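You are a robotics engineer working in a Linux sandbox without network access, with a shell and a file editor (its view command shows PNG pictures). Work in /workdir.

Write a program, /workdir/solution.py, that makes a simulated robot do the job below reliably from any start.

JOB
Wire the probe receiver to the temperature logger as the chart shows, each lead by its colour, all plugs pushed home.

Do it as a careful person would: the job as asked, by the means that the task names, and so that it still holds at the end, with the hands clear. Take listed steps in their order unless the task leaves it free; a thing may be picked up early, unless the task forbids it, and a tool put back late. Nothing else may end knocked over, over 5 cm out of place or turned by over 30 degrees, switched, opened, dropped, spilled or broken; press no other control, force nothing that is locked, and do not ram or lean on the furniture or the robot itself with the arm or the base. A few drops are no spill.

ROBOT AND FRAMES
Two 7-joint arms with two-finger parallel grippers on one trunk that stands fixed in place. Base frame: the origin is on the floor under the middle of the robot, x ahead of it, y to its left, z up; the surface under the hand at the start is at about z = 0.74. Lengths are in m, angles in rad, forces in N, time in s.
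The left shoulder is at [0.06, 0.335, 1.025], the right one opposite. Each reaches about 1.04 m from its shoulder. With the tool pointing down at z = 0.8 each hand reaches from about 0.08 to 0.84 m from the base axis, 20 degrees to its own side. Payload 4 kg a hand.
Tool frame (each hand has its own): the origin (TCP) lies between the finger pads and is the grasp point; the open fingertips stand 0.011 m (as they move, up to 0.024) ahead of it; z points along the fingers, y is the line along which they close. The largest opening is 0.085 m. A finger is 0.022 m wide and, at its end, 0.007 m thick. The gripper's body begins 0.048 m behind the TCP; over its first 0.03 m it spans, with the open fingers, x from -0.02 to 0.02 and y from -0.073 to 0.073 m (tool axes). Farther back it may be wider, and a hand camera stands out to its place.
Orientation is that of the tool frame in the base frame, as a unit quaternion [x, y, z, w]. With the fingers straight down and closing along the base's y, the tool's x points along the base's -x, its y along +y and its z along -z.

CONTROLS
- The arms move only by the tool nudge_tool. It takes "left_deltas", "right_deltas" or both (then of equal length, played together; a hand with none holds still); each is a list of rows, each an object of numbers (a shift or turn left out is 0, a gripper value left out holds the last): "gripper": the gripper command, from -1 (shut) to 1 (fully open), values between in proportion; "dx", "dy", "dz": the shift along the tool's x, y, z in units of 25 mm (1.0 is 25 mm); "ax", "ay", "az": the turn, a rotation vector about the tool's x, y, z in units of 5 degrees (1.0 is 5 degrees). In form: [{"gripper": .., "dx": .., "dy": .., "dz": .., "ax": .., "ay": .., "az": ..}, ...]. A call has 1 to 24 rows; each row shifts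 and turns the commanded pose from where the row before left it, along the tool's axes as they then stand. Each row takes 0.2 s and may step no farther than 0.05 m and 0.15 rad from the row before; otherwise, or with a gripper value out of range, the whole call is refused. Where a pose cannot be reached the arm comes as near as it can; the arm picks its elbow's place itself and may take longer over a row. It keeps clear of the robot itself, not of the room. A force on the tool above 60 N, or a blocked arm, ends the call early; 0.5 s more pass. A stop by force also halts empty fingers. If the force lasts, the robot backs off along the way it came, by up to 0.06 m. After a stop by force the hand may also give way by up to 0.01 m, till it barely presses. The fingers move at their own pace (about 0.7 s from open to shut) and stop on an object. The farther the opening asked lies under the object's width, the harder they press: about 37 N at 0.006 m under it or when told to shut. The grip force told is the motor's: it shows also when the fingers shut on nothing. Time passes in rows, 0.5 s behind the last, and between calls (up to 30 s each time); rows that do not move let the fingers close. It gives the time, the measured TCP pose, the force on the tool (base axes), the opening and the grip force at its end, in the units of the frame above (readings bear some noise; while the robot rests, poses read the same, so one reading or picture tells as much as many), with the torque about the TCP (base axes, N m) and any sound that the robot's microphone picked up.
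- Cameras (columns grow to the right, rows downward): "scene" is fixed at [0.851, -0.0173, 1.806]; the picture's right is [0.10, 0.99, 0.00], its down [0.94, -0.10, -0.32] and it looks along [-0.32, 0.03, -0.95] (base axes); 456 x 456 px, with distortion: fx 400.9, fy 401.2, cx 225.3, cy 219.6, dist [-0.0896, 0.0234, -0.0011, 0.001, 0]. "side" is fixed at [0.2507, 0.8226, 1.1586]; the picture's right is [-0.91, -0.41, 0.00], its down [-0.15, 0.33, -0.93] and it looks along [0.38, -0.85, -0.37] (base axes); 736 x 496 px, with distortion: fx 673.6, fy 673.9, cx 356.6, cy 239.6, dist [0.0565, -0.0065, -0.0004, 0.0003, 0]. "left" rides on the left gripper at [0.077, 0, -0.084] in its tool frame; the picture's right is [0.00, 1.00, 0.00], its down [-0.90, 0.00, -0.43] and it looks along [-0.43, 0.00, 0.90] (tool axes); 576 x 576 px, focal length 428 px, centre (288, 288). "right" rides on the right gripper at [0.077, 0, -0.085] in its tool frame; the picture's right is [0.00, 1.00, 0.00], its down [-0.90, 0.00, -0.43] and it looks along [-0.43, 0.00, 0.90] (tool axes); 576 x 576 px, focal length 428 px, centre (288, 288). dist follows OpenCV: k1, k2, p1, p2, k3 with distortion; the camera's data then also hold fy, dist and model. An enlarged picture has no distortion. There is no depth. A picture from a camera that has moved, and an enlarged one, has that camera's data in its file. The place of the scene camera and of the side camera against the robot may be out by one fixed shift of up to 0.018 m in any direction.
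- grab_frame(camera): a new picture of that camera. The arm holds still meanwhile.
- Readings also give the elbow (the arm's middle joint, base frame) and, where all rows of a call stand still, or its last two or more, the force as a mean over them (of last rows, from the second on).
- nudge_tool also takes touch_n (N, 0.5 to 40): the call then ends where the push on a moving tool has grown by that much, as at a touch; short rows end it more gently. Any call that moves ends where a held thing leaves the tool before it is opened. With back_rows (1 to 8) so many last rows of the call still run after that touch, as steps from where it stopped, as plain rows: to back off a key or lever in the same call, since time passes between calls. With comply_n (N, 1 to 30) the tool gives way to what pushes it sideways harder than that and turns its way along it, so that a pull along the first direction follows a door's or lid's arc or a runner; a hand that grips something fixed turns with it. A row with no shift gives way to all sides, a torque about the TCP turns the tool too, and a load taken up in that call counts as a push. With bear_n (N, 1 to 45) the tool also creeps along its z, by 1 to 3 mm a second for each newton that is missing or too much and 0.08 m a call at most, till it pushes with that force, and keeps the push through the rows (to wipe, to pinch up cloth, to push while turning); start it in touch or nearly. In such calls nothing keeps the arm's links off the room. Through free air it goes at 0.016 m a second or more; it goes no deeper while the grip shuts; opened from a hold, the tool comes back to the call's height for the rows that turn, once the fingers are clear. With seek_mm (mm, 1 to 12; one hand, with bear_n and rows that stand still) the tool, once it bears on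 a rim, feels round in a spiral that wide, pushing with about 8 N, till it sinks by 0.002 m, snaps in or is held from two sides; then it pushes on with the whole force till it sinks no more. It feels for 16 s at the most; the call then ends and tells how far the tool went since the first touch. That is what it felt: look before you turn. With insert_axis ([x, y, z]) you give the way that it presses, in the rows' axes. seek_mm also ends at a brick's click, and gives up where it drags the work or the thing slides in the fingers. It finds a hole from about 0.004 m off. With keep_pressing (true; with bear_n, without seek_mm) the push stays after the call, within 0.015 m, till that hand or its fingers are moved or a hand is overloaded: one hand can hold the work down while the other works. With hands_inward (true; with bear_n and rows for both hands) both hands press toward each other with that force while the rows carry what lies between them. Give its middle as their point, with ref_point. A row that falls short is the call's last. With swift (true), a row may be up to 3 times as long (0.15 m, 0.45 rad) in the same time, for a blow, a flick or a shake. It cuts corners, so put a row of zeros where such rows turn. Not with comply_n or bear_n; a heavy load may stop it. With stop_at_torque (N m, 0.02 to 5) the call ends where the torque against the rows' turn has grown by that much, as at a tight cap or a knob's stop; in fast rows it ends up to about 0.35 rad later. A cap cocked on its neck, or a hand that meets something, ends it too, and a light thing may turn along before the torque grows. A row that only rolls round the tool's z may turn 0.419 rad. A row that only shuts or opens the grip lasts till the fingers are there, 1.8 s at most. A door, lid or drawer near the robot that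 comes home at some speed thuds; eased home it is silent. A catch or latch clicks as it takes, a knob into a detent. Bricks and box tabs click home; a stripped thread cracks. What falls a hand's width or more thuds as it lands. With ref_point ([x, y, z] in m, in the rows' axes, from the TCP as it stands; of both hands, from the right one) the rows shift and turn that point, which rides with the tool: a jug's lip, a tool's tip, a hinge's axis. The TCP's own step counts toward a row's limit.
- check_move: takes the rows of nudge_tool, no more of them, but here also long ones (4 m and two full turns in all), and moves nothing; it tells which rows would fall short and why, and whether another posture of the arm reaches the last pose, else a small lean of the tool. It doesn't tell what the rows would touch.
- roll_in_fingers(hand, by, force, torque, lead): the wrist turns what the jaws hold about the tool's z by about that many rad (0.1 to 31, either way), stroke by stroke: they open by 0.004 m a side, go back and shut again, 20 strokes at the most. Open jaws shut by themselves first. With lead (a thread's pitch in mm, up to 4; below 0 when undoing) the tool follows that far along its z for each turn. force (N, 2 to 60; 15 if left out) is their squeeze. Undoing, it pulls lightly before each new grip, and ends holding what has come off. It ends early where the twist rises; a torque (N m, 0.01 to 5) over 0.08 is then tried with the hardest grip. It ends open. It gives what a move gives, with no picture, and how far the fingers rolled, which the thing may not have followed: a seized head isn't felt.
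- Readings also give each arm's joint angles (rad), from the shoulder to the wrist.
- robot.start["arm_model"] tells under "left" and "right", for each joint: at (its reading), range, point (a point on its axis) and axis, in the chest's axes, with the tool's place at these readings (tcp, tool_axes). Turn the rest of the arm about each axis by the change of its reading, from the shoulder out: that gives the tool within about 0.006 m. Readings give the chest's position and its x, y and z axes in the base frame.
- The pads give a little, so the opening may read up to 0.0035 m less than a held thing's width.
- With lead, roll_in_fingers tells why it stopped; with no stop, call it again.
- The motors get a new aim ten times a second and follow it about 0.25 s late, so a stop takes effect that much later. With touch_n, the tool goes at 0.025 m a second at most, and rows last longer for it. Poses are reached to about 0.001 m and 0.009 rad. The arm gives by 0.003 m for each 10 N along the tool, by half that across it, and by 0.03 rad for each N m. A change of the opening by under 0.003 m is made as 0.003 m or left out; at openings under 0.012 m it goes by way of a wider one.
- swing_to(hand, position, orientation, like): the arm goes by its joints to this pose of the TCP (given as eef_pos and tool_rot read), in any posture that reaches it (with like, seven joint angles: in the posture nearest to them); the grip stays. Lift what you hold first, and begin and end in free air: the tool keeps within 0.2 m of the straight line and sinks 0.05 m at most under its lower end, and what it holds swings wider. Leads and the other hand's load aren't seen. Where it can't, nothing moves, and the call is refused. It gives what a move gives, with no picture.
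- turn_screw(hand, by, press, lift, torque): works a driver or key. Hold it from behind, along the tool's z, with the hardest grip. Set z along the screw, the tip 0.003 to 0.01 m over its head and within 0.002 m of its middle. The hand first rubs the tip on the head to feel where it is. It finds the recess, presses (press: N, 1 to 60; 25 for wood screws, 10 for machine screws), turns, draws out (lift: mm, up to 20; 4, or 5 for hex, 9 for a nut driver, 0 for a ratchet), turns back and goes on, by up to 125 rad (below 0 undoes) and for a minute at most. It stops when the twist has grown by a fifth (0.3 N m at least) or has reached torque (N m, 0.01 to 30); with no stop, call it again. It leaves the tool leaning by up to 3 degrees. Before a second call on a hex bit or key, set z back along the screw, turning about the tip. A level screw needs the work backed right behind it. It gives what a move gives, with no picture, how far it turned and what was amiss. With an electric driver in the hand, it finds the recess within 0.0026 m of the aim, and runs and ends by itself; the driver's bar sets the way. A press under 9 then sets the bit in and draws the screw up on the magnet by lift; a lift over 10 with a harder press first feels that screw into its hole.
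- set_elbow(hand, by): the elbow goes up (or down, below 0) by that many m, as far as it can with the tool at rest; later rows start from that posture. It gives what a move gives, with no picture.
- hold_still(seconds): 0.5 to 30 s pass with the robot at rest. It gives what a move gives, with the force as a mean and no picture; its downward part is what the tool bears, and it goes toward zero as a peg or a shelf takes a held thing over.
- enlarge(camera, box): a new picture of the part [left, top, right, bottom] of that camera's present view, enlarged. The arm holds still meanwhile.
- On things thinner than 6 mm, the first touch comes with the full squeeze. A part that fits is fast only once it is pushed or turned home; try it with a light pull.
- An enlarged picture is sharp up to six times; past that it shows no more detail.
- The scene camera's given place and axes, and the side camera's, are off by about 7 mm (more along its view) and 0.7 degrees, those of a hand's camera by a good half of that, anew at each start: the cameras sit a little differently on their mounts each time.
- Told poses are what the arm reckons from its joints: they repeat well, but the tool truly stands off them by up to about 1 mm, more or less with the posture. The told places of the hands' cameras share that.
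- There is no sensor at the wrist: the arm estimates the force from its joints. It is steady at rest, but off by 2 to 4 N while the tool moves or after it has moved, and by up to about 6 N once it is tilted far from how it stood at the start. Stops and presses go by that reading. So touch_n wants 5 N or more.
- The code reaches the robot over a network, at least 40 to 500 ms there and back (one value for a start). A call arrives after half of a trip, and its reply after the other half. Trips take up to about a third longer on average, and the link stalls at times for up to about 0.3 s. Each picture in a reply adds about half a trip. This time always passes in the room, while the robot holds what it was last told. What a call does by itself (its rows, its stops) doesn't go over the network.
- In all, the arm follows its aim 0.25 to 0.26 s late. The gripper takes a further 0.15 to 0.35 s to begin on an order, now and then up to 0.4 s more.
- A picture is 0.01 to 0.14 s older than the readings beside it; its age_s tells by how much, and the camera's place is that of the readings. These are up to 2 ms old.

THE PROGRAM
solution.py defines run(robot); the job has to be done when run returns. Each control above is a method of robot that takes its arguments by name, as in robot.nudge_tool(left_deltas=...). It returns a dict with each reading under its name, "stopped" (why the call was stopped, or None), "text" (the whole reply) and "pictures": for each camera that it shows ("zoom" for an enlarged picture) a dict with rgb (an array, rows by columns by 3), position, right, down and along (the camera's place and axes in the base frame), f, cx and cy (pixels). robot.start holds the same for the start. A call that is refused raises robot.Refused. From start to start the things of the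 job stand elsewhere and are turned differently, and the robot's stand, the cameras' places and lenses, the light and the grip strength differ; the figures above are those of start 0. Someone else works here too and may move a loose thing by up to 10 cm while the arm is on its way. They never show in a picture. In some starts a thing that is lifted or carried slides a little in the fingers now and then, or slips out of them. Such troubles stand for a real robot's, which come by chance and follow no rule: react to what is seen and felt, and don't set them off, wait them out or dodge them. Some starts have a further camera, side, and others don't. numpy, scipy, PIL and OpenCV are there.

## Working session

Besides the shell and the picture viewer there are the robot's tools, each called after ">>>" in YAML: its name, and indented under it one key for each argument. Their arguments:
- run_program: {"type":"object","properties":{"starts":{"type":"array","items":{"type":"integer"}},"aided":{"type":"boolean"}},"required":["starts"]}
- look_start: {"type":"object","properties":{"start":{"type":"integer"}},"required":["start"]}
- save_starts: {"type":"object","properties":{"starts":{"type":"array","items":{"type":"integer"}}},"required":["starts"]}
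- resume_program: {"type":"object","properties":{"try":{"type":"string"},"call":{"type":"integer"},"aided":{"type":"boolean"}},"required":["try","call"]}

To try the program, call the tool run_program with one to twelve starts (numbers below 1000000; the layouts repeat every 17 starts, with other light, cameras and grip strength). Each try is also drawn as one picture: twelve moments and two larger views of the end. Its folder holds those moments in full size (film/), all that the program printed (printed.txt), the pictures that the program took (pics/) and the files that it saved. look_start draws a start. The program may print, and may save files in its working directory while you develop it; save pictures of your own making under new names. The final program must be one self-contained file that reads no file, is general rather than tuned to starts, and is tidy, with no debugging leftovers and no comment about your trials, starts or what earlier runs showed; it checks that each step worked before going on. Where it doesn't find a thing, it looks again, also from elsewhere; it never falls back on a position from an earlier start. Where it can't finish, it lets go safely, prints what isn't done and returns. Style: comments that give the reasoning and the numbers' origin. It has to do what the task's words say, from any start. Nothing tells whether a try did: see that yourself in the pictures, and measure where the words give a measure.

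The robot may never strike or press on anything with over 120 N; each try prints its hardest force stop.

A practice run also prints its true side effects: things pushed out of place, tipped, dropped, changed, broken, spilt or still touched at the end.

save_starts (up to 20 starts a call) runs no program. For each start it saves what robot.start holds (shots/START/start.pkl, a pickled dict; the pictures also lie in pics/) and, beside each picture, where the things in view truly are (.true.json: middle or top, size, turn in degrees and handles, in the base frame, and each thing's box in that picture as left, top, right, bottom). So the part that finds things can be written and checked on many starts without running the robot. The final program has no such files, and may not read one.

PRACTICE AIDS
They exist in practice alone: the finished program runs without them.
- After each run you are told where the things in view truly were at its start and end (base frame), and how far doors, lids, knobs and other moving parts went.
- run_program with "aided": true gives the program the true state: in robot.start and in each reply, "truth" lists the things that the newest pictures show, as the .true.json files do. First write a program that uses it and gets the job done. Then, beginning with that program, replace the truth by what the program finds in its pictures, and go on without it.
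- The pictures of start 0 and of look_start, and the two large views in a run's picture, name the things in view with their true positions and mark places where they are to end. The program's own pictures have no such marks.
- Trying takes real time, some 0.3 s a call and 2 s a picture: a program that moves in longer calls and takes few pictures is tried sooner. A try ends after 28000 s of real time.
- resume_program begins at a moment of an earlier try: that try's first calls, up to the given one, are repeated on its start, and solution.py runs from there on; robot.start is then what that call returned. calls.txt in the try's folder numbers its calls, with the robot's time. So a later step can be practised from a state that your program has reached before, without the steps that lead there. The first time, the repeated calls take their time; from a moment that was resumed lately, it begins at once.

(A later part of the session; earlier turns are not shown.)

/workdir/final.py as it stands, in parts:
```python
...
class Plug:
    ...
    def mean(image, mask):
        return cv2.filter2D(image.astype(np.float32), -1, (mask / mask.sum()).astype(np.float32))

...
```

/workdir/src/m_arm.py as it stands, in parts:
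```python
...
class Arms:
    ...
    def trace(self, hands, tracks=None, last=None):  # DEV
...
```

View /workdir/v/a.png

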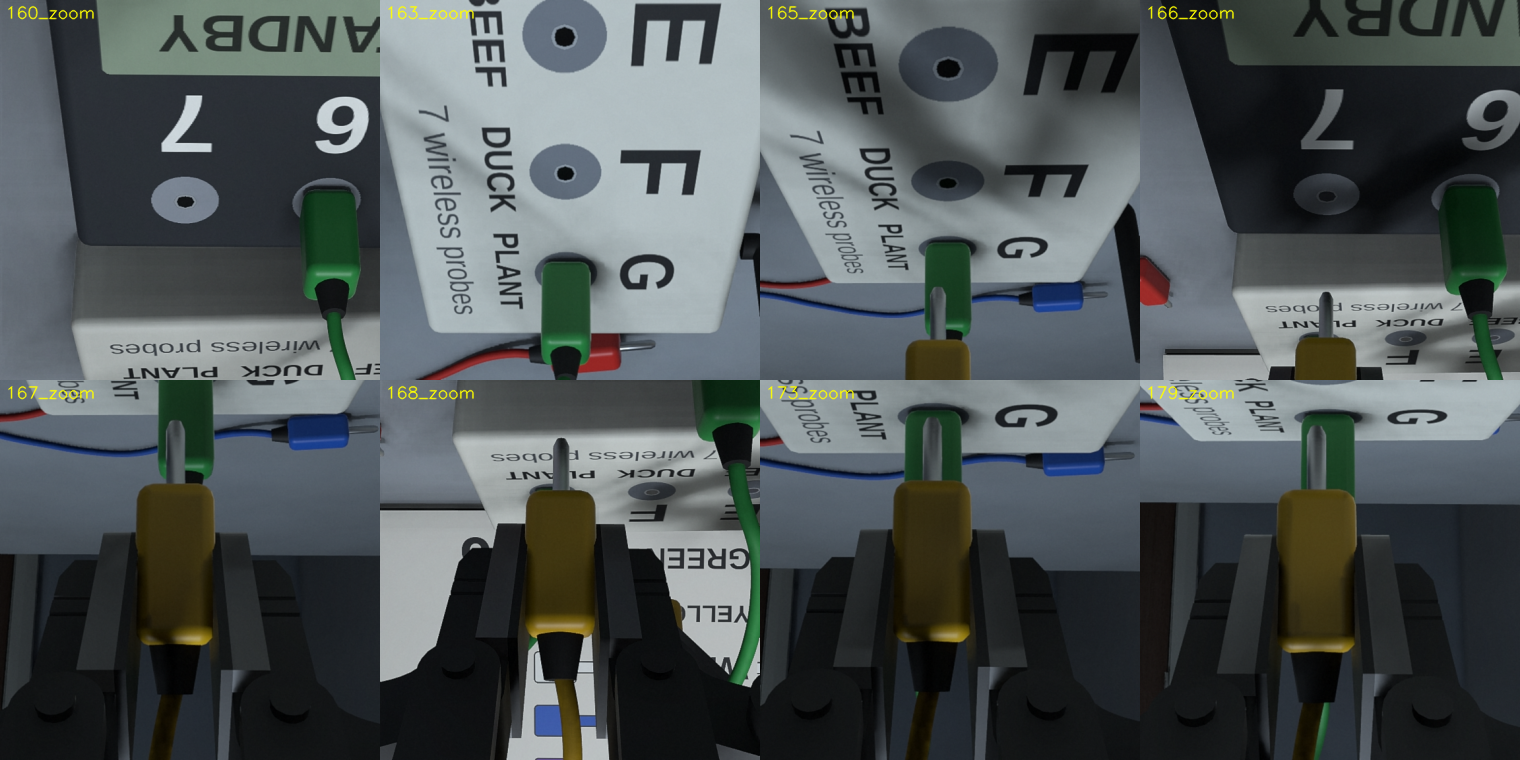

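```bash
cd /workdir && python - <<'P'
import glob,re,numpy as np
num=lambda s:np.array([float(x) for x in re.findall(r'-?\d+\.?\d*',s)])
rows=[]
for d in sorted(glob.glob('runs/041_*')):
    held={'left':[],'right':[]};col=None
    for l in open(d+'/trace.txt'):
        if l.startswith('====='): col=l.split()[1]
        if l.startswith('HELD'):
            h=l.split()[1]
            tip=num(re.search(r'tip \[(.*?)\]',l).group(1));ang=float(re.search(r'angle (\S+)',l).group(1));sc=float(re.search(r'score (\S+)',l).group(1))
            held[h].append((tip,ang,sc))
        if l.startswith('ENTER'):
            h=l.split()[1];tip=num(re.search(r'tip \[(.*?)\]',l).group(1))
            a,b=held[h][-2:]
            rows.append((d[9:],col,h,l.split()[2],tip,b[0]-a[0],b[1]-a[1],a[2],b[2]))
print(len(rows),'entries; misses:',sum(r[4][2]>-3 for r in rows))
for r in rows:
    if r[4][2]>-3 or np.linalg.norm(r[4][:2])>1.5 or np.linalg.norm(r[5])>1.5: print(r[0],r[1],r[2],r[3],'tip',r[4],'dheld',r[5].round(1),'dang %.1f'%r[6],r[7],r[8],'MISS'*(r[4][2]>-3))
D=np.array([r[5] for r in rows]);print('dheld mean',D.mean(0),'sd',D.std(0))
for h in('left','right'):
    T=np.array([r[4] for r in rows if r[2]==h and r[4][2]<-3]);print(h,T.mean(0),T.std(0))
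P
```

```text
182 entries; misses: 13Traceback (most recent call last):
  File "<stdin>", line 18, in <module>
TypeError: can't multiply sequence by non-int of type 'numpy.bool'
```

```bash
cd /workdir && cat > entries.py <<'P'
import glob,re,sys,numpy as np
num=lambda s:np.array([float(x) for x in re.findall(r'-?\d+\.?\d*',s)])
rows=[]
for d in sorted(glob.glob('runs/%s_*'%sys.argv[1])):
    held={'left':[],'right':[]};col=None;ring={}
    for l in open(d+'/trace.txt'):
        if l.startswith('====='): col=l.split()[1]
        if l.startswith('RING'):
            m=re.search(r'array\(\[(.*?)\]',l);ring[l.split()[1]]=num(m.group(1))[:2] if m else None
        if l.startswith('HELD'):
            h=l.split()[1]
            tip=num(re.search(r'tip \[(.*?)\]',l).group(1));ang=float(re.search(r'angle (\S+)',l).group(1));sc=float(re.search(r'score (\S+)',l).group(1))
            held[h].append((tip,ang,sc))
        if l.startswith('ENTER'):
            h=l.split()[1];tip=num(re.search(r'tip \[(.*?)\]',l).group(1))
            a,b=held[h][-2:]
            rows.append((d[9:],col,h,l.split()[2],tip,b[0]-a[0],b[1]-a[1],a[2],b[2],b[1],ring.get(h),re.search(r'F (\[.*?\])',l).group(1)))
print(len(rows),'entries; misses:',sum(r[4][2]>-3 for r in rows))
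for r in rows:
    if r[4][2]>-3 or np.linalg.norm(r[4][:2])>1.8 or np.linalg.norm(r[5])>1.5: print(r[0],r[1],r[2],r[3],'tip',r[4],'dheld',r[5].round(1),'dang %.1f'%r[6],r[7],r[8],'ang',r[9],'ring',r[10],r[11],'MISS' if r[4][2]>-3 else '')
D=np.array([r[5] for r in rows]);print('dheld mean',D.mean(0).round(2),'sd',D.std(0).round(2))
for h in('left','right'):
    T=np.array([r[4] for r in rows if r[2]==h and r[4][2]<-3]);print(h,T.mean(0).round(2),T.std(0).round(2))
P
python entries.py 041
```

```text
182 entries; misses: 13
start17 green left 115.4 tip [-0.1 -0.4 -9.2] dheld [ 1.9 -0.2  0.6] dang 3.5 0.94 0.9 ang 43.3 ring [-0.2 -0.5] [-5.6, 1.0, 7.6] 
start17 green right 119.5 tip [ 1.1  0.1 -8.9] dheld [ 3.8 -0.3 -1.4] dang 7.0 0.84 0.98 ang 48.1 ring [-0.4 -0.8] [-0.5, -0.6, 9.2] 
start17 yellow right 234.2 tip [ 0.8 -0.1 -0.8] dheld [-0.6 -0.3  1.1] dang -1.5 0.98 0.95 ang 36.5 ring [ 0.1 -0.6] [-1.9, 1.8, 7.4] MISS
start17 white right 366.2 tip [ 0.2  0.5 -0.5] dheld [ 0.  -0.1 -0.1] dang 0.0 0.96 0.93 ang 38.9 ring [-0.2 -0.8] [-2.9, -1.0, 8.7] MISS
start17 purple left 637.0 tip [-0.6  0.5 -7.7] dheld [-0.6  0.7 -1.5] dang 0.0 0.93 0.95 ang 42.4 ring [-0.  -1.1] [-4.2, 2.4, 8.2] 
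start17 orange left 750.5 tip [ -0.1   1.1 -12.2] dheld [-0.6  1.9 -1.3] dang -0.5 0.9 0.9 ang 42.2 ring [ 0.8 -1.1] [-5.5, 1.7, 6.4] 
start18 green right 121.1 tip [ 0.9 -0.1 -8.5] dheld [ 3.6 -0.8 -1.5] dang 6.5 0.9 0.99 ang 47.7 ring [0.9 0.1] [-4.2, -1.3, 7.9] 
start18 white left 366.0 tip [-0.6 -1.2 -7.2] dheld [ 1.7  0.9 -0.6] dang -2.8 0.9 0.94 ang 40.7 ring [0.1 0.5] [-2.7, 6.9, 6.8] 
start18 white right 369.9 tip [ 0.3  0.8 -0.6] dheld [ 0.4 -0.3 -0.1] dang 0.0 0.99 0.94 ang 37.0 ring [0.6 0. ] [-3.1, -0.9, 8.9] MISS
start18 blue left 521.9 tip [ 0.1 -1.4 -1.3] dheld [-0.6  0.2  0.6] dang -2.0 0.85 0.94 ang 37.7 ring [-0.2  0.8] [-2.3, 4.5, 8.6] MISS
start18 purple left 654.0 tip [-0.1 -0.5 -4.7] dheld [ 0.4  1.8 -1.7] dang -0.8 0.97 0.96 ang 41.5 ring [-0.3  0.4] [-1.4, 6.5, 8.3] 
start18 purple right 657.9 tip [ 0.5 -0.2 -8.9] dheld [2.1 0.  1.4] dang 1.2 0.93 0.95 ang 40.7 ring [0.5 0.2] [-3.1, -1.4, 7.8] 
start18 orange left 766.8 tip [-0.1 -0.7 -4.1] dheld [ 0.   1.1 -1.9] dang 0.4 0.88 0.89 ang 41.7 ring [-0.2  0.5] [-2.4, 7.2, 8.9] 
start18 orange right 770.7 tip [ 0.7 -0.3 -0.4] dheld [-0.2  0.2  0. ] dang 0.3 0.98 0.98 ang 37.1 ring [0.8 0.3] [-5.0, -2.3, 9.9] MISS
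start18 red right 903.5 tip [ 0.9 -0.1 -8.2] dheld [ 2.  -0.3 -0.4] dang 1.4 0.82 0.95 ang 44.2 ring [ 0.4 -0.3] [-4.7, -1.1, 7.8] 
start19 green right 128.8 tip [ 0.6  0.3 -6.2] dheld [1.8 0.1 0.9] dang 0.9 0.76 0.92 ang 42.2 ring [ 0.6 -0.3] [3.3, 1.0, 6.2] 
start19 yellow left 245.5 tip [-0.3 -2.  -5.2] dheld [-0.5  0.3 -0.9] dang 0.2 0.91 0.91 ang 42.5 ring [-0.2  2.1] [-2.4, -0.1, 7.8] 
start19 white left 372.2 tip [-0.  -1.3 -8.5] dheld [-0.4  1.2 -1.2] dang 0.3 0.94 0.92 ang 42.3 ring [-0.2  2.6] [-3.6, 2.2, 7.2] 
start19 blue right 498.4 tip [ 0.3 -0.  -4.3] dheld [ 2.2  0.2 -0.2] dang 0.4 0.91 0.99 ang 41.4 ring [ 0.4 -0.3] [2.6, -0.4, 8.9] 
start19 purple left 615.6 tip [ 0.3 -1.5 -7.9] dheld [-0.9  1.  -1.5] dang 0.4 0.9 0.95 ang 42.1 ring [-0.2  1.5] [-5.4, 3.2, 8.0] 
start19 orange left 737.4 tip [-0.  -2.2 -7.7] dheld [-1.   0.5 -1. ] dang 0.8 0.83 0.93 ang 42.2 ring [-0.2  2.3] [-2.7, -0.5, 8.0] 
start21 blue right 556.0 tip [ 0.2  0.2 -7.7] dheld [1.6 0.4 0.1] dang 0.3 0.88 0.99 ang 40.9 ring [-0.5 -0.4] [-6.1, -0.4, 7.1] 
start21 purple left 683.3 tip [ 0.1 -0.6 -7.1] dheld [ 0.   0.7 -1.8] dang -0.6 0.91 0.91 ang 42.2 ring [-0.4  0.3] [-2.9, 3.3, 7.1] 
start22 yellow left 242.7 tip [-0.2 -1.9 -7.3] dheld [-0.1  0.7 -2. ] dang -0.9 0.92 0.87 ang 41.3 ring [-0.6  1.8] [1.3, 1.0, 5.8] 
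start22 white left 367.6 tip [-0.3 -1.8 -8.9] dheld [-0.7  0.9 -1.9] dang -0.6 0.91 0.9 ang 42.1 ring [-0.8  1.6] [1.9, 2.6, 8.0] 
start22 purple left 631.3 tip [-0.5 -3.1 -9.2] dheld [-1.2 -0.2  0.6] dang 0.3 0.91 0.95 ang 41.0 ring [-0.8  1.7] [0.4, 2.8, 8.7] 
start22 orange left 783.5 tip [  0.4  -1.9 -10.7] dheld [ 0.2  0.4 -0.3] dang 0.5 0.83 0.86 ang 46.3 ring [-0.8  2.1] [-1.6, 3.0, 7.0] 
start22 orange right 787.7 tip [ 1.   0.2 -1.3] dheld [ 0.2  0.5 -0.2] dang -0.5 0.9 0.86 ang 38.5 ring [-0.2  0.2] [0.0, -1.4, 8.4] MISS
start23 green right 118.4 tip [ 0.5  0.3 -7.8] dheld [1.5 0.1 0.2] dang 0.7 0.78 0.96 ang 41.5 ring [-1.3  1. ] [-4.5, -0.5, 8.7] 
start23 blue right 448.5 tip [-0.3 -0.1 -8.7] dheld [ 1.6 -0.1 -0.5] dang 0.4 0.88 0.99 ang 40.1 ring [-0.8  0.4] [-3.4, 1.6, 7.9] 
start23 red right 850.8 tip [0.2 0.5 0. ] dheld [ 1.5  0.3 -0.9] dang 0.1 0.91 0.86 ang 41.1 ring [0.2 1. ] [-5.4, -2.8, 9.0] MISS
start26 green left 114.8 tip [ -0.1  -2.4 -11.3] dheld [-1.  -0.1  2.7] dang 3.1 0.67 0.73 ang 39.6 ring [-1.1  1.8] [-6.1, -1.7, 6.2] 
start26 yellow left 228.6 tip [  0.3  -1.2 -10.4] dheld [ 0.   1.4 -1.7] dang -0.2 0.95 0.89 ang 41.6 ring [-1.5  2.3] [-6.5, 0.8, 6.9] 
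start26 yellow right 232.6 tip [-0.  -0.4 -0.2] dheld [-0.3  0.1 -0.1] dang -0.1 0.95 0.94 ang 38.0 ring [ 1.1 -0.5] [-2.5, -0.7, 8.6] MISS
start26 white left 370.2 tip [  0.1  -1.2 -10.3] dheld [ 1.3  1.  -1.3] dang -0.2 0.8 0.92 ang 43.3 ring [0. 1.] [-9.2, -0.4, 8.6] 
start26 purple left 672.4 tip [ -0.   -1.2 -12. ] dheld [ 0.4  1.4 -1.2] dang 0.4 0.89 0.95 ang 41.9 ring [-0.9  1.5] [-6.9, -0.1, 6.4] 
start26 orange left 819.9 tip [ 0.4 -2.4 -9.8] dheld [ 0.1  0.5 -0.1] dang 0.0 0.93 0.85 ang 46.8 ring [-1.2  2.2] [-8.1, -0.7, 8.9] 
start26 red right 974.1 tip [-0.2 -0.2  0. ] dheld [ 0.1  0.1 -0.1] dang 1.3 0.96 0.82 ang 41.6 ring [ 1.4 -0.5] [-2.5, -3.7, 9.3] MISS
start27 yellow left 274.2 tip [ 0.1  0.  -8.1] dheld [ 2.   0.  -0.7] dang 0.6 0.81 0.84 ang 41.4 ring [0.3 0.2] [-1.6, 1.4, 8.1] 
start27 white right 415.4 tip [ 0.5  1.3 -1.2] dheld [ 2.9 -0.6 -1.6] dang 10.0 0.88 0.81 ang 53.4 ring [-0.5 -0.1] [-2.7, -5.0, 7.8] MISS
start27 white right 439.4 tip [-2.7 -7.5 -1.8] dheld [-8.   0.3  6.9] dang -11.1 0.81 0.68 ang 42.3 ring [-0.5 -0.1] [7.2, -3.3, 5.6] MISS
start27 orange right 1015.8 tip [2.1 0.4 0.1] dheld [-0.8  0.   0.1] dang -0.2 0.92 0.96 ang 38.2 ring [-0.3 -0.2] [-3.4, -5.5, 8.5] MISS
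start27 orange right 1040.0 tip [-2.7 -0.4 -9.2] dheld [0.6 0.2 0.8] dang 0.2 0.96 0.93 ang 38.4 ring [-0.3 -0.2] [4.8, -8.4, 7.3] 
start49 yellow left 253.6 tip [-0.2 -0.1  0.1] dheld [ 0.2 -1.4  0.7] dang 0.2 0.87 0.93 ang 40.2 ring [ 1.5 -1.6] [-2.9, 3.4, 9.0] MISS
start49 white left 401.6 tip [ 0.5  0.8 -6.6] dheld [ 1.4 -0.4 -2.3] dang -1.5 0.86 0.89 ang 40.8 ring [ 1.1 -1.8] [-1.6, 2.3, 7.4] 
start66 yellow left 223.5 tip [-0.1 -0.6 -4.1] dheld [-1.1 -1.3  0.5] dang -0.8 0.89 0.89 ang 41.4 ring [0.5 0.3] [-3.0, 0.1, 8.9] 
dheld mean [ 0.16  0.07 -0.16] sd [0.99 0.52 0.86]
left [ 0.01 -0.53 -8.03] [0.28 0.79 1.66]
right [ 0.21 -0.01 -7.81] [0.64 0.22 1.89]
```

>>> run_program:
  starts: [694314,284921,826765,399777,886267,769580,937882,824663,726779,590866,32656,936584]

```text
start 694314: the program ran to its end; ended at 966 s after 470 calls; force stops 0; side effects: none; picture: runs/044_start694314/film.png
truly, at the start (base frame, m): red lead middle [0.619, -0.327, 0.742]; red plug middle [0.77, -0.341, 0.747], turned -95.0 degrees; red plug middle [0.468, -0.314, 0.747], turned -95.0 degrees; orange lead middle [0.575, 0.19, 0.742]; orange plug middle [0.726, 0.196, 0.747], turned -88.0 degrees; orange plug middle [0.423, 0.183, 0.747], turned -88.0 degrees; purple lead middle [0.725, 0.249, 0.743]; purple plug middle [0.87, 0.205, 0.747], turned -108.0 degrees; purple plug middle [0.576, 0.286, 0.747], turned -102.0 degrees; blue lead middle [0.629, -0.275, 0.742]; blue plug middle [0.778, -0.302, 0.747], turned -100.0 degrees; blue plug middle [0.479, -0.248, 0.747], turned -100.0 degrees; white lead middle [0.585, 0.363, 0.742]; white plug middle [0.728, 0.413, 0.747], turned -71.0 degrees; white plug middle [0.443, 0.312, 0.747], turned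 -71.0 degrees; yellow lead middle [0.619, 0.237, 0.743]
truly, at the end (base frame, m): red lead middle [0.637, 0.034, 0.86]; red plug middle [0.553, 0.015, 0.793], turned 95.0 degrees; red plug middle [0.66, 0.064, 0.793], turned -180.0 degrees; orange lead middle [0.59, -0.009, 0.831]; orange plug middle [0.66, 0.026, 0.793], turned 0.0 degrees; orange plug middle [0.549, 0.053, 0.793], turned -175.0 degrees; purple lead middle [0.597, -0.082, 0.863]; purple plug middle [0.66, -0.012, 0.793], turned -1.0 degrees; purple plug middle [0.564, -0.098, 0.793], turned -174.0 degrees; blue lead middle [0.628, -0.059, 0.847]; blue plug middle [0.557, -0.022, 0.793], turned 93.0 degrees; blue plug middle [0.66, -0.05, 0.793], turned 90.0 degrees; white lead middle [0.576, -0.093, 0.861]; white plug middle [0.66, -0.088, 0.793], turned -3.0 degrees; white plug middle [0.561, -0.06, 0.793], turned -178.0 degrees; yellow lead middle [0.593, -0.178, 0.866]
All leads are wired as the chart shows.

start 284921: the program ran to its end; ended at 941 s after 525 calls; force stops 0; side effects: none; picture: runs/044_start284921/film.png
truly, at the start (base frame, m): red lead middle [0.549, -0.399, 0.742]; red plug middle [0.69, -0.344, 0.747], turned -69.0 degrees; red plug middle [0.408, -0.454, 0.747], turned -69.0 degrees; orange lead middle [0.552, 0.213, 0.743]; orange plug middle [0.703, 0.211, 0.747], turned -92.0 degrees; orange plug middle [0.401, 0.214, 0.747], turned -91.0 degrees; purple lead middle [0.733, 0.252, 0.749]; purple plug middle [0.884, 0.247, 0.747], turned -92.0 degrees; purple plug middle [0.581, 0.258, 0.747], turned -92.0 degrees; blue lead middle [0.538, -0.236, 0.743]; blue plug middle [0.686, -0.271, 0.747], turned -105.0 degrees; blue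 plug middle [0.39, -0.202, 0.747], turned -103.0 degrees; white lead middle [0.75, 0.363, 0.742]; white plug middle [0.897, 0.328, 0.747], turned -103.0 degrees; white plug middle [0.602, 0.397, 0.747], turned -103.0 degrees; yellow lead middle [0.662, 0.254, 0.743]
truly, at the end (base frame, m): red lead middle [0.626, 0.033, 0.865]; red plug middle [0.557, 0.045, 0.793], turned 92.0 degrees; red plug middle [0.66, 0.06, 0.793], turned 89.0 degrees; orange lead middle [0.58, 0.057, 0.861]; orange plug middle [0.659, 0.023, 0.793], turned -2.0 degrees; orange plug middle [0.555, 0.083, 0.793], turned -179.0 degrees; purple lead middle [0.596, -0.07, 0.87]; purple plug middle [0.658, -0.015, 0.793], turned -2.0 degrees; purple plug middle [0.56, -0.07, 0.793], turned -178.0 degrees; blue lead middle [0.622, -0.041, 0.859]; blue plug middle [0.657, -0.053, 0.793], turned -3.0 degrees; blue plug middle [0.558, 0.007, 0.793], turned -89.0 degrees; white lead middle [0.573, -0.076, 0.862]; white plug middle [0.657, -0.091, 0.793], turned -4.0 degrees; white plug middle [0.559, -0.032, 0.793], turned 180.0 degrees; yellow lead middle [0.618, -0.109, 0.856]
All leads are wired as the chart shows.

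start 826765: the program ran to its end; ended at 1117 s after 522 calls; force stops 0; side effects: none; picture: runs/044_start826765/film.png
truly, at the start (base frame, m): red lead middle [0.636, -0.282, 0.744]; red plug middle [0.782, -0.233, 0.747], turned -77.0 degrees; red plug middle [0.493, -0.338, 0.747], turned -70.0 degrees; orange lead middle [0.711, 0.291, 0.742]; orange plug middle [0.862, 0.307, 0.747], turned -84.0 degrees; orange plug middle [0.56, 0.274, 0.747], turned -84.0 degrees; purple lead middle [0.778, 0.378, 0.742]; purple plug middle [0.928, 0.354, 0.747], turned -99.0 degrees; purple plug middle [0.629, 0.402, 0.747], turned -99.0 degrees; blue lead middle [0.629, -0.172, 0.742]; blue plug middle [0.78, -0.169, 0.747], turned -89.0 degrees; blue plug middle [0.477, -0.175, 0.747], turned -89.0 degrees; white lead middle [0.697, 0.48, 0.742]; white plug middle [0.84, 0.53, 0.747], turned -71.0 degrees; white plug middle [0.554, 0.43, 0.747], turned -71.0 degrees; yellow lead middle [0.576, 0.339, 0.742]
truly, at the end (base frame, m): red lead middle [0.703, 0.154, 0.858]; red plug middle [0.621, 0.142, 0.793], turned 92.0 degrees; red plug middle [0.722, 0.173, 0.793], turned -178.0 degrees; orange lead middle [0.695, 0.172, 0.841]; orange plug middle [0.619, 0.18, 0.793], turned -179.0 degrees; orange plug middle [0.723, 0.135, 0.793], turned 1.0 degrees; purple lead middle [0.657, 0.033, 0.863]; purple plug middle [0.724, 0.097, 0.793], turned 1.0 degrees; purple plug middle [0.624, 0.028, 0.793], turned -178.0 degrees; blue lead middle [0.695, 0.04, 0.845]; blue plug middle [0.725, 0.059, 0.793], turned 0.0 degrees; blue plug middle [0.621, 0.104, 0.793], turned -179.0 degrees; white lead middle [0.65, 0.04, 0.87]; white plug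 middle [0.726, 0.021, 0.793], turned -2.0 degrees; white plug middle [0.622, 0.066, 0.793], turned 94.0 degrees; yellow lead middle [0.655, -0.062, 0.865]
All leads are wired as the chart shows.

start 399777: the program ran to its end; ended at 1023 s after 541 calls; force stops 0; side effects: none; picture: runs/044_start399777/film.png
truly, at the start (base frame, m): red lead middle [0.557, -0.414, 0.742]; red plug middle [0.701, -0.458, 0.747], turned -107.0 degrees; red plug middle [0.412, -0.368, 0.747], turned -107.0 degrees; orange lead middle [0.589, 0.178, 0.743]; orange plug middle [0.737, 0.21, 0.748], turned -78.0 degrees; orange plug middle [0.441, 0.146, 0.747], turned -78.0 degrees; purple lead middle [0.566, 0.327, 0.742]; purple plug middle [0.715, 0.29, 0.747], turned -103.0 degrees; purple plug middle [0.415, 0.359, 0.747], turned -98.0 degrees; blue lead middle [0.575, -0.227, 0.742]; blue plug middle [0.717, -0.279, 0.747], turned -110.0 degrees; blue plug middle [0.433, -0.174, 0.747], turned -110.0 degrees; white lead middle [0.561, 0.326, 0.744]; white plug middle [0.699, 0.36, 0.747], turned -82.0 degrees; white plug middle [0.421, 0.279, 0.747], turned -74.0 degrees; yellow lead middle [0.715, 0.239, 0.743]
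truly, at the end (base frame, m): red lead middle [0.665, 0.06, 0.858]; red plug middle [0.578, 0.051, 0.793], turned 90.0 degrees; red plug middle [0.688, 0.082, 0.793], turned -179.0 degrees; orange lead middle [0.654, 0.079, 0.84]; orange plug middle [0.578, 0.089, 0.793], turned 179.0 degrees; orange plug middle [0.688, 0.044, 0.793], turned 0.0 degrees; purple lead middle [0.64, -0.019, 0.86]; purple plug middle [0.577, -0.063, 0.793], turned 180.0 degrees; purple plug middle [0.688, 0.006, 0.793], turned 89.0 degrees; blue lead middle [0.655, -0.048, 0.848]; blue plug middle [0.689, -0.032, 0.793], turned -2.0 degrees; blue plug middle [0.578, 0.013, 0.793], turned 179.0 degrees; white lead middle [0.612, -0.093, 0.833]; white plug middle [0.689, -0.07, 0.793], turned -1.0 degrees; white plug middle [0.578, -0.025, 0.793], turned -179.0 degrees; yellow lead middle [0.612, -0.15, 0.867]
All leads are wired as the chart shows.

start 886267: the program ran to its end; ended at 975 s after 510 calls; force stops 0; side effects: none; picture: runs/044_start886267/film.png
truly, at the start (base frame, m): red lead middle [0.699, -0.272, 0.742]; red plug middle [0.84, -0.325, 0.747], turned -110.0 degrees; red plug middle [0.557, -0.219, 0.747], turned -111.0 degrees; orange lead middle [0.633, 0.194, 0.742]; orange plug middle [0.783, 0.208, 0.747], turned -85.0 degrees; orange plug middle [0.482, 0.18, 0.747], turned -85.0 degrees; purple lead middle [0.739, 0.255, 0.742]; purple plug middle [0.89, 0.257, 0.747], turned -89.0 degrees; purple plug middle [0.587, 0.254, 0.747], turned -89.0 degrees; blue lead middle [0.592, -0.248, 0.744]; blue plug middle [0.738, -0.211, 0.747], turned -74.0 degrees; blue plug middle [0.443, -0.281, 0.747], turned -77.0 degrees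; white lead middle [0.736, 0.372, 0.742]; white plug middle [0.878, 0.322, 0.747], turned -109.0 degrees; white plug middle [0.592, 0.423, 0.747], turned -109.0 degrees; yellow lead middle [0.544, 0.281, 0.742]
truly, at the end (base frame, m): red lead middle [0.643, 0.065, 0.859]; red plug middle [0.561, 0.051, 0.793], turned 91.0 degrees; red plug middle [0.654, 0.087, 0.793], turned -173.0 degrees; orange lead middle [0.63, 0.082, 0.842]; orange plug middle [0.56, 0.089, 0.793], turned -178.0 degrees; orange plug middle [0.658, 0.049, 0.793], turned 6.0 degrees; purple lead middle [0.616, -0.005, 0.855]; purple plug middle [0.563, -0.063, 0.793], turned -180.0 degrees; purple plug middle [0.662, 0.011, 0.793], turned 94.0 degrees; blue lead middle [0.629, -0.027, 0.863]; blue plug middle [0.562, 0.013, 0.793], turned 87.0 degrees; blue plug middle [0.666, -0.026, 0.793], turned 96.0 degrees; white lead middle [0.599, -0.093, 0.832]; white plug middle [0.67, -0.064, 0.793], turned 5.0 degrees; white plug middle [0.563, -0.025, 0.793], turned -177.0 degrees; yellow lead middle [0.597, -0.145, 0.865]
All leads are wired as the chart shows.

start 769580: the program ran to its end; ended at 1147 s after 538 calls; force stops 0; side effects: none; picture: runs/044_start769580/film.png
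truly, at the start (base frame, m): red lead middle [0.55, -0.287, 0.743]; red plug middle [0.702, -0.278, 0.747], turned -89.0 degrees; red plug middle [0.398, -0.298, 0.747], turned -86.0 degrees; orange lead middle [0.645, 0.198, 0.743]; orange plug middle [0.797, 0.19, 0.747], turned -93.0 degrees; orange plug middle [0.494, 0.206, 0.747], turned -93.0 degrees; purple lead middle [0.565, 0.333, 0.743]; purple plug middle [0.715, 0.324, 0.747], turned -94.0 degrees; purple plug middle [0.414, 0.342, 0.747], turned -93.0 degrees; blue lead middle [0.669, -0.304, 0.743]; blue plug middle [0.82, -0.297, 0.747], turned -88.0 degrees; blue plug middle [0.516, -0.309, 0.747], turned -89.0 degrees; white lead middle [0.621, 0.355, 0.743]; white plug middle [0.763, 0.408, 0.747], turned -70.0 degrees; white plug middle [0.479, 0.301, 0.747], turned -69.0 degrees; yellow lead middle [0.755, 0.204, 0.743]
truly, at the end (base frame, m): red lead middle [0.638, 0.042, 0.858]; red plug middle [0.557, 0.033, 0.793], turned 93.0 degrees; red plug middle [0.65, 0.064, 0.793], turned 179.0 degrees; orange lead middle [0.624, 0.062, 0.839]; orange plug middle [0.555, 0.071, 0.793], turned -179.0 degrees; orange plug middle [0.649, 0.026, 0.793], turned -2.0 degrees; purple lead middle [0.616, -0.065, 0.859]; purple plug middle [0.649, -0.012, 0.793], turned 178.0 degrees; purple plug middle [0.56, -0.081, 0.793], turned 93.0 degrees; blue lead middle [0.627, -0.069, 0.845]; blue plug middle [0.648, -0.05, 0.793], turned -3.0 degrees; blue plug middle [0.558, -0.005, 0.793], turned -179.0 degrees; white lead middle [0.576, -0.068, 0.868]; white plug middle [0.648, -0.088, 0.793], turned -3.0 degrees; white plug middle [0.559, -0.043, 0.793], turned 179.0 degrees; yellow lead middle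 [0.606, -0.114, 0.852]
All leads are wired as the chart shows.

start 937882: the program ran to its end; ended at 1030 s after 556 calls; force stops 0; side effects: none; picture: runs/044_start937882/film.png
truly, at the start (base frame, m): red lead middle [0.588, -0.148, 0.742]; red plug middle [0.739, -0.153, 0.747], turned -92.0 degrees; red plug middle [0.436, -0.143, 0.747], turned -92.0 degrees; orange lead middle [0.622, 0.228, 0.742]; orange plug middle [0.77, 0.22, 0.747], turned -89.0 degrees; orange plug middle [0.467, 0.217, 0.747], turned -89.0 degrees; purple lead middle [0.615, 0.392, 0.742]; purple plug middle [0.763, 0.409, 0.747], turned -78.0 degrees; purple plug middle [0.466, 0.348, 0.747], turned -78.0 degrees; blue lead middle [0.75, -0.188, 0.743]; blue plug middle [0.899, -0.204, 0.747], turned -105.0 degrees; blue plug middle [0.607, -0.124, 0.747], turned -105.0 degrees; white lead middle [0.786, 0.471, 0.742]; white plug middle [0.936, 0.493, 0.747], turned -82.0 degrees; white plug middle [0.636, 0.448, 0.747], turned -82.0 degrees; yellow lead middle [0.743, 0.334, 0.742]
truly, at the end (base frame, m): red lead middle [0.693, 0.123, 0.853]; red plug middle [0.703, 0.151, 0.793], turned 4.0 degrees; red plug middle [0.618, 0.137, 0.793], turned -90.0 degrees; orange lead middle [0.678, 0.151, 0.842]; orange plug middle [0.618, 0.175, 0.793], turned 180.0 degrees; orange plug middle [0.706, 0.113, 0.793], turned 4.0 degrees; purple lead middle [0.643, 0.02, 0.861]; purple plug middle [0.709, 0.075, 0.793], turned 4.0 degrees; purple plug middle [0.618, 0.023, 0.793], turned 180.0 degrees; blue lead middle [0.664, 0.03, 0.819]; blue plug middle [0.712, 0.037, 0.793], turned -89.0 degrees; blue plug middle [0.618, 0.099, 0.793], turned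 -95.0 degrees; white lead middle [0.633, 0.017, 0.862]; white plug middle [0.715, 0.0, 0.793], turned 1.0 degrees; white plug middle [0.618, 0.061, 0.793], turned 177.0 degrees; yellow lead middle [0.642, -0.071, 0.866]
All leads are wired as the chart shows.

start 824663: the program ran to its end; ended at 1071 s after 556 calls; force stops 0; side effects: none; picture: runs/044_start824663/film.png
truly, at the start (base frame, m): red lead middle [0.596, -0.342, 0.742]; red plug middle [0.746, -0.324, 0.747], turned -83.0 degrees; red plug middle [0.445, -0.36, 0.747], turned -83.0 degrees; orange lead middle [0.673, 0.194, 0.742]; orange plug middle [0.824, 0.194, 0.747], turned -89.0 degrees; orange plug middle [0.521, 0.191, 0.747], turned -88.0 degrees; purple lead middle [0.557, 0.261, 0.742]; purple plug middle [0.707, 0.235, 0.747], turned -100.0 degrees; purple plug middle [0.408, 0.286, 0.747], turned -100.0 degrees; blue lead middle [0.578, -0.213, 0.742]; blue plug middle [0.728, -0.228, 0.747], turned -96.0 degrees; blue plug middle [0.427, -0.198, 0.747], turned -96.0 degrees; white lead middle [0.688, 0.392, 0.742]; white plug middle [0.832, 0.344, 0.747], turned -109.0 degrees; white plug middle [0.545, 0.44, 0.747], turned -109.0 degrees; yellow lead middle [0.532, 0.141, 0.743]
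truly, at the end (base frame, m): red lead middle [0.627, 0.062, 0.869]; red plug middle [0.556, 0.046, 0.793], turned 93.0 degrees; red plug middle [0.654, 0.067, 0.793], turned 95.0 degrees; orange lead middle [0.628, 0.059, 0.834]; orange plug middle [0.554, 0.084, 0.793], turned -179.0 degrees; orange plug middle [0.657, 0.029, 0.793], turned 3.0 degrees; purple lead middle [0.595, -0.069, 0.866]; purple plug middle [0.659, -0.009, 0.793], turned 0.0 degrees; purple plug middle [0.562, -0.068, 0.793], turned -176.0 degrees; blue lead middle [0.616, -0.041, 0.857]; blue plug middle [0.662, -0.047, 0.793], turned 2.0 degrees; blue plug middle [0.558, 0.008, 0.793], turned -88.0 degrees; white lead middle [0.579, -0.072, 0.862]; white plug middle [0.665, -0.085, 0.793], turned 0.0 degrees; white plug middle [0.56, -0.03, 0.793], turned 180.0 degrees; yellow lead middle [0.594, -0.162, 0.866]
All leads are wired as the chart shows.

start 726779: the program ran to its end; ended at 932 s after 515 calls; force stops 0; side effects: none; picture: runs/044_start726779/film.png
truly, at the start (base frame, m): red lead middle [0.54, -0.317, 0.742]; red plug middle [0.689, -0.289, 0.747], turned -79.0 degrees; red plug middle [0.391, -0.346, 0.747], turned -79.0 degrees; orange lead middle [0.55, 0.147, 0.742]; orange plug middle [0.7, 0.126, 0.747], turned -98.0 degrees; orange plug middle [0.4, 0.167, 0.747], turned -98.0 degrees; purple lead middle [0.548, 0.274, 0.742]; purple plug middle [0.696, 0.244, 0.747], turned -101.0 degrees; purple plug middle [0.399, 0.303, 0.747], turned -101.0 degrees; blue lead middle [0.599, -0.364, 0.742]; blue plug middle [0.747, -0.334, 0.747], turned -78.0 degrees; blue plug middle [0.451, -0.395, 0.747], turned -78.0 degrees; white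 lead middle [0.626, 0.345, 0.742]; white plug middle [0.777, 0.339, 0.747], turned -92.0 degrees; white plug middle [0.474, 0.35, 0.747], turned -92.0 degrees; yellow lead middle [0.705, 0.178, 0.742]
truly, at the end (base frame, m): red lead middle [0.654, 0.003, 0.861]; red plug middle [0.573, -0.008, 0.793], turned 89.0 degrees; red plug middle [0.665, 0.025, 0.793], turned -177.0 degrees; orange lead middle [0.601, -0.041, 0.832]; orange plug middle [0.667, -0.013, 0.793], turned 2.0 degrees; orange plug middle [0.574, 0.03, 0.793], turned -180.0 degrees; purple lead middle [0.601, -0.112, 0.865]; purple plug middle [0.668, -0.051, 0.793], turned 2.0 degrees; purple plug middle [0.572, -0.122, 0.793], turned -180.0 degrees; blue lead middle [0.639, -0.091, 0.85]; blue plug middle [0.573, -0.046, 0.793], turned 87.0 degrees; blue plug middle [0.67, -0.089, 0.793], turned 92.0 degrees; white lead middle [0.653, -0.098, 0.833]; white plug middle [0.573, -0.084, 0.793], turned 176.0 degrees; white plug middle [0.672, -0.127, 0.793], turned -1.0 degrees; yellow lead middle [0.632, -0.163, 0.858]
All leads are wired as the chart shows.

start 590866: the program ran to its end; ended at 1234 s after 682 calls; force stops 2, the hardest at 60 N; side effects: none; picture: runs/044_start590866/film.png
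truly, at the start (base frame, m): red lead middle [0.785, -0.387, 0.742]; red plug middle [0.932, -0.424, 0.747], turned -104.0 degrees; red plug middle [0.638, -0.35, 0.747], turned -104.0 degrees; orange lead middle [0.594, 0.16, 0.742]; orange plug middle [0.744, 0.139, 0.747], turned -98.0 degrees; orange plug middle [0.444, 0.181, 0.747], turned -98.0 degrees; purple lead middle [0.599, 0.309, 0.742]; purple plug middle [0.743, 0.262, 0.747], turned -108.0 degrees; purple plug middle [0.455, 0.355, 0.747], turned -108.0 degrees; blue lead middle [0.632, -0.294, 0.742]; blue plug middle [0.781, -0.317, 0.747], turned -99.0 degrees; blue plug middle [0.482, -0.271, 0.747], turned -99.0 degrees; white lead middle [0.802, 0.318, 0.742]; white plug middle [0.951, 0.295, 0.747], turned -99.0 degrees; white plug middle [0.652, 0.342, 0.747], turned -99.0 degrees; yellow lead middle [0.575, 0.226, 0.742]
truly, at the end (base frame, m): red lead middle [0.691, -0.02, 0.867]; red plug middle [0.613, -0.02, 0.793], turned 90.0 degrees; red plug middle [0.743, -0.023, 0.793], turned 92.0 degrees; orange lead middle [0.706, -0.022, 0.833]; orange plug middle [0.613, 0.018, 0.793], turned 179.0 degrees; orange plug middle [0.745, -0.061, 0.793], turned 7.0 degrees; purple lead middle [0.659, -0.139, 0.862]; purple plug middle [0.746, -0.098, 0.793], turned 5.0 degrees; purple plug middle [0.614, -0.134, 0.793], turned 179.0 degrees; blue lead middle [0.693, -0.126, 0.84]; blue plug middle [0.748, -0.136, 0.793], turned 7.0 degrees; blue plug middle [0.613, -0.058, 0.793], turned -93.0 degrees; white lead middle [0.698, -0.131, 0.835]; white plug middle [0.613, -0.096, 0.793], turned 174.0 degrees; white plug middle [0.749, -0.174, 0.793], turned 11.0 degrees; yellow lead middle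 [0.658, -0.221, 0.866]
All leads are wired as the chart shows.

start 32656: the program ran to its end; ended at 956 s after 520 calls; force stops 0; side effects: none; picture: runs/044_start32656/film.png
truly, at the start (base frame, m): red lead middle [0.546, -0.28, 0.742]; red plug middle [0.693, -0.244, 0.747], turned -76.0 degrees; red plug middle [0.399, -0.316, 0.747], turned -76.0 degrees; orange lead middle [0.565, 0.248, 0.742]; orange plug middle [0.713, 0.219, 0.747], turned -101.0 degrees; orange plug middle [0.416, 0.277, 0.747], turned -101.0 degrees; purple lead middle [0.669, 0.303, 0.742]; purple plug middle [0.82, 0.316, 0.747], turned -85.0 degrees; purple plug middle [0.518, 0.289, 0.747], turned -85.0 degrees; blue lead middle [0.725, -0.25, 0.742]; blue plug middle [0.874, -0.297, 0.747], turned -100.0 degrees; blue plug middle [0.575, -0.247, 0.747], turned -100.0 degrees; white lead middle [0.594, 0.4, 0.742]; white plug middle [0.738, 0.447, 0.747], turned -72.0 degrees; white plug middle [0.45, 0.352, 0.747], turned -72.0 degrees; yellow lead middle [0.741, 0.229, 0.742]
truly, at the end (base frame, m): red lead middle [0.624, 0.028, 0.864]; red plug middle [0.557, 0.034, 0.793], turned 94.0 degrees; red plug middle [0.65, 0.049, 0.793], turned 94.0 degrees; orange lead middle [0.586, -0.006, 0.832]; orange plug middle [0.653, 0.012, 0.793], turned 4.0 degrees; orange plug middle [0.556, 0.072, 0.793], turned -176.0 degrees; purple lead middle [0.588, -0.084, 0.861]; purple plug middle [0.655, -0.026, 0.793], turned 3.0 degrees; purple plug middle [0.562, -0.08, 0.793], turned -178.0 degrees; blue lead middle [0.608, -0.062, 0.81]; blue plug middle [0.658, -0.064, 0.793], turned 3.0 degrees; blue plug middle [0.559, -0.004, 0.793],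 turned 178.0 degrees; white lead middle [0.576, -0.09, 0.862]; white plug middle [0.661, -0.102, 0.793], turned 0.0 degrees; white plug middle [0.56, -0.042, 0.793], turned -180.0 degrees; yellow lead middle [0.589, -0.175, 0.866]
Not done: the blue plug is not seen home in the logger.
Not done: the red plug is not seen home in the logger.

start 936584: the program ran to its end; ended at 937 s after 522 calls; force stops 0; side effects: none; picture: runs/044_start936584/film.png
truly, at the start (base frame, m): red lead middle [0.721, -0.292, 0.743]; red plug middle [0.871, -0.289, 0.747], turned -90.0 degrees; red plug middle [0.57, -0.297, 0.747], turned -89.0 degrees; orange lead middle [0.633, 0.155, 0.743]; orange plug middle [0.781, 0.173, 0.747], turned -78.0 degrees; orange plug middle [0.484, 0.112, 0.747], turned -78.0 degrees; purple lead middle [0.779, 0.349, 0.742]; purple plug middle [0.926, 0.391, 0.747], turned -77.0 degrees; purple plug middle [0.631, 0.323, 0.747], turned -77.0 degrees; blue lead middle [0.596, -0.2, 0.742]; blue plug middle [0.745, -0.224, 0.747], turned -99.0 degrees; blue plug middle [0.446, -0.177, 0.747], turned -99.0 degrees; white lead middle [0.655, 0.377, 0.742]; white plug middle [0.805, 0.388, 0.747], turned -86.0 degrees; white plug middle [0.503, 0.365, 0.747], turned -86.0 degrees; yellow lead middle [0.591, 0.3, 0.742]
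truly, at the end (base frame, m): red lead middle [0.702, 0.069, 0.859]; red plug middle [0.618, 0.048, 0.793], turned 92.0 degrees; red plug middle [0.712, 0.102, 0.793], turned 179.0 degrees; orange lead middle [0.661, 0.114, 0.828]; orange plug middle [0.617, 0.086, 0.793], turned -87.0 degrees; orange plug middle [0.711, 0.064, 0.793], turned -2.0 degrees; purple lead middle [0.665, -0.056, 0.861]; purple plug middle [0.71, 0.026, 0.793], turned -2.0 degrees; purple plug middle [0.62, -0.066, 0.793], turned -89.0 degrees; blue lead middle [0.657, -0.042, 0.832]; blue plug middle [0.618, 0.01, 0.793], turned 84.0 degrees; blue plug middle [0.71, -0.012, 0.793], turned -3.0 degrees; white lead middle [0.629, -0.058, 0.862]; white plug middle [0.709, -0.05, 0.793], turned -3.0 degrees; white plug middle [0.619, -0.028, 0.793], turned 178.0 degrees; yellow lead middle [0.647, -0.149, 0.863]
All leads are wired as the chart shows.
```

```bash
cd /workdir && md5sum solution.py final.py && awk '{printf "%s:%s:%s ", $1, $2, substr($4,1,3)}' runs/044_start590866/calls.txt | fold -w 4000 | head -3 | cut -c1-100; grep -v -E "nudge_tool$|grab_frame$|enlarge$|check_move$|swing_to$" runs/044_start590866/calls.txt | head; ls runs/044_start590866/film; ls runs/044_start590866/pics | head -5; cat runs/044_start590866/pics/$(ls runs/044_start590866/pics | grep json | tail -1)
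```

```text
42b692fa77995146016f0ed4450ff4a4  solution.py
42b692fa77995146016f0ed4450ff4a4  final.py
1:8.2:swi 2:16.2:swi 3:18.9:nud 4:19.0:gra 5:22.5:nud 6:22.6:gra 7:24.5:nud 8:24.6:gra 9:29.2:nud 10
 298:536.1:nud 299:536.2:enl 300:537.8:nud 301:539.0:nud 302:540.6:nud 303:542.2:nud 304:543.8:nud 3
:enl 582:1051.5:enl 583:1051.9:enl 584:1053.9:nud 585:1056.1:nud 586:1057.9:nud 587:1060.1:nud 588:1
00_0s.png
01_40s.png
02_88s.png
03_129s.png
04_191s.png
05_297s.png
06_411s.png
07_637s.png
08_751s.png
09_882s.png
10_1090s.png
11_1234s.png
000_left.json
000_left.png
000_right.json
000_right.png
000_scene.json
{"position": [0.4527, -0.0543, 1.004], "right": [0.0021, 1.0, -0.0028], "down": [0.7024, 0.0006, 0.7118], "along": [0.7118, -0.0034, -0.7024], "f": 427.8, "cx": 288.0, "cy": 288.0, "age_s": 0.095}
```

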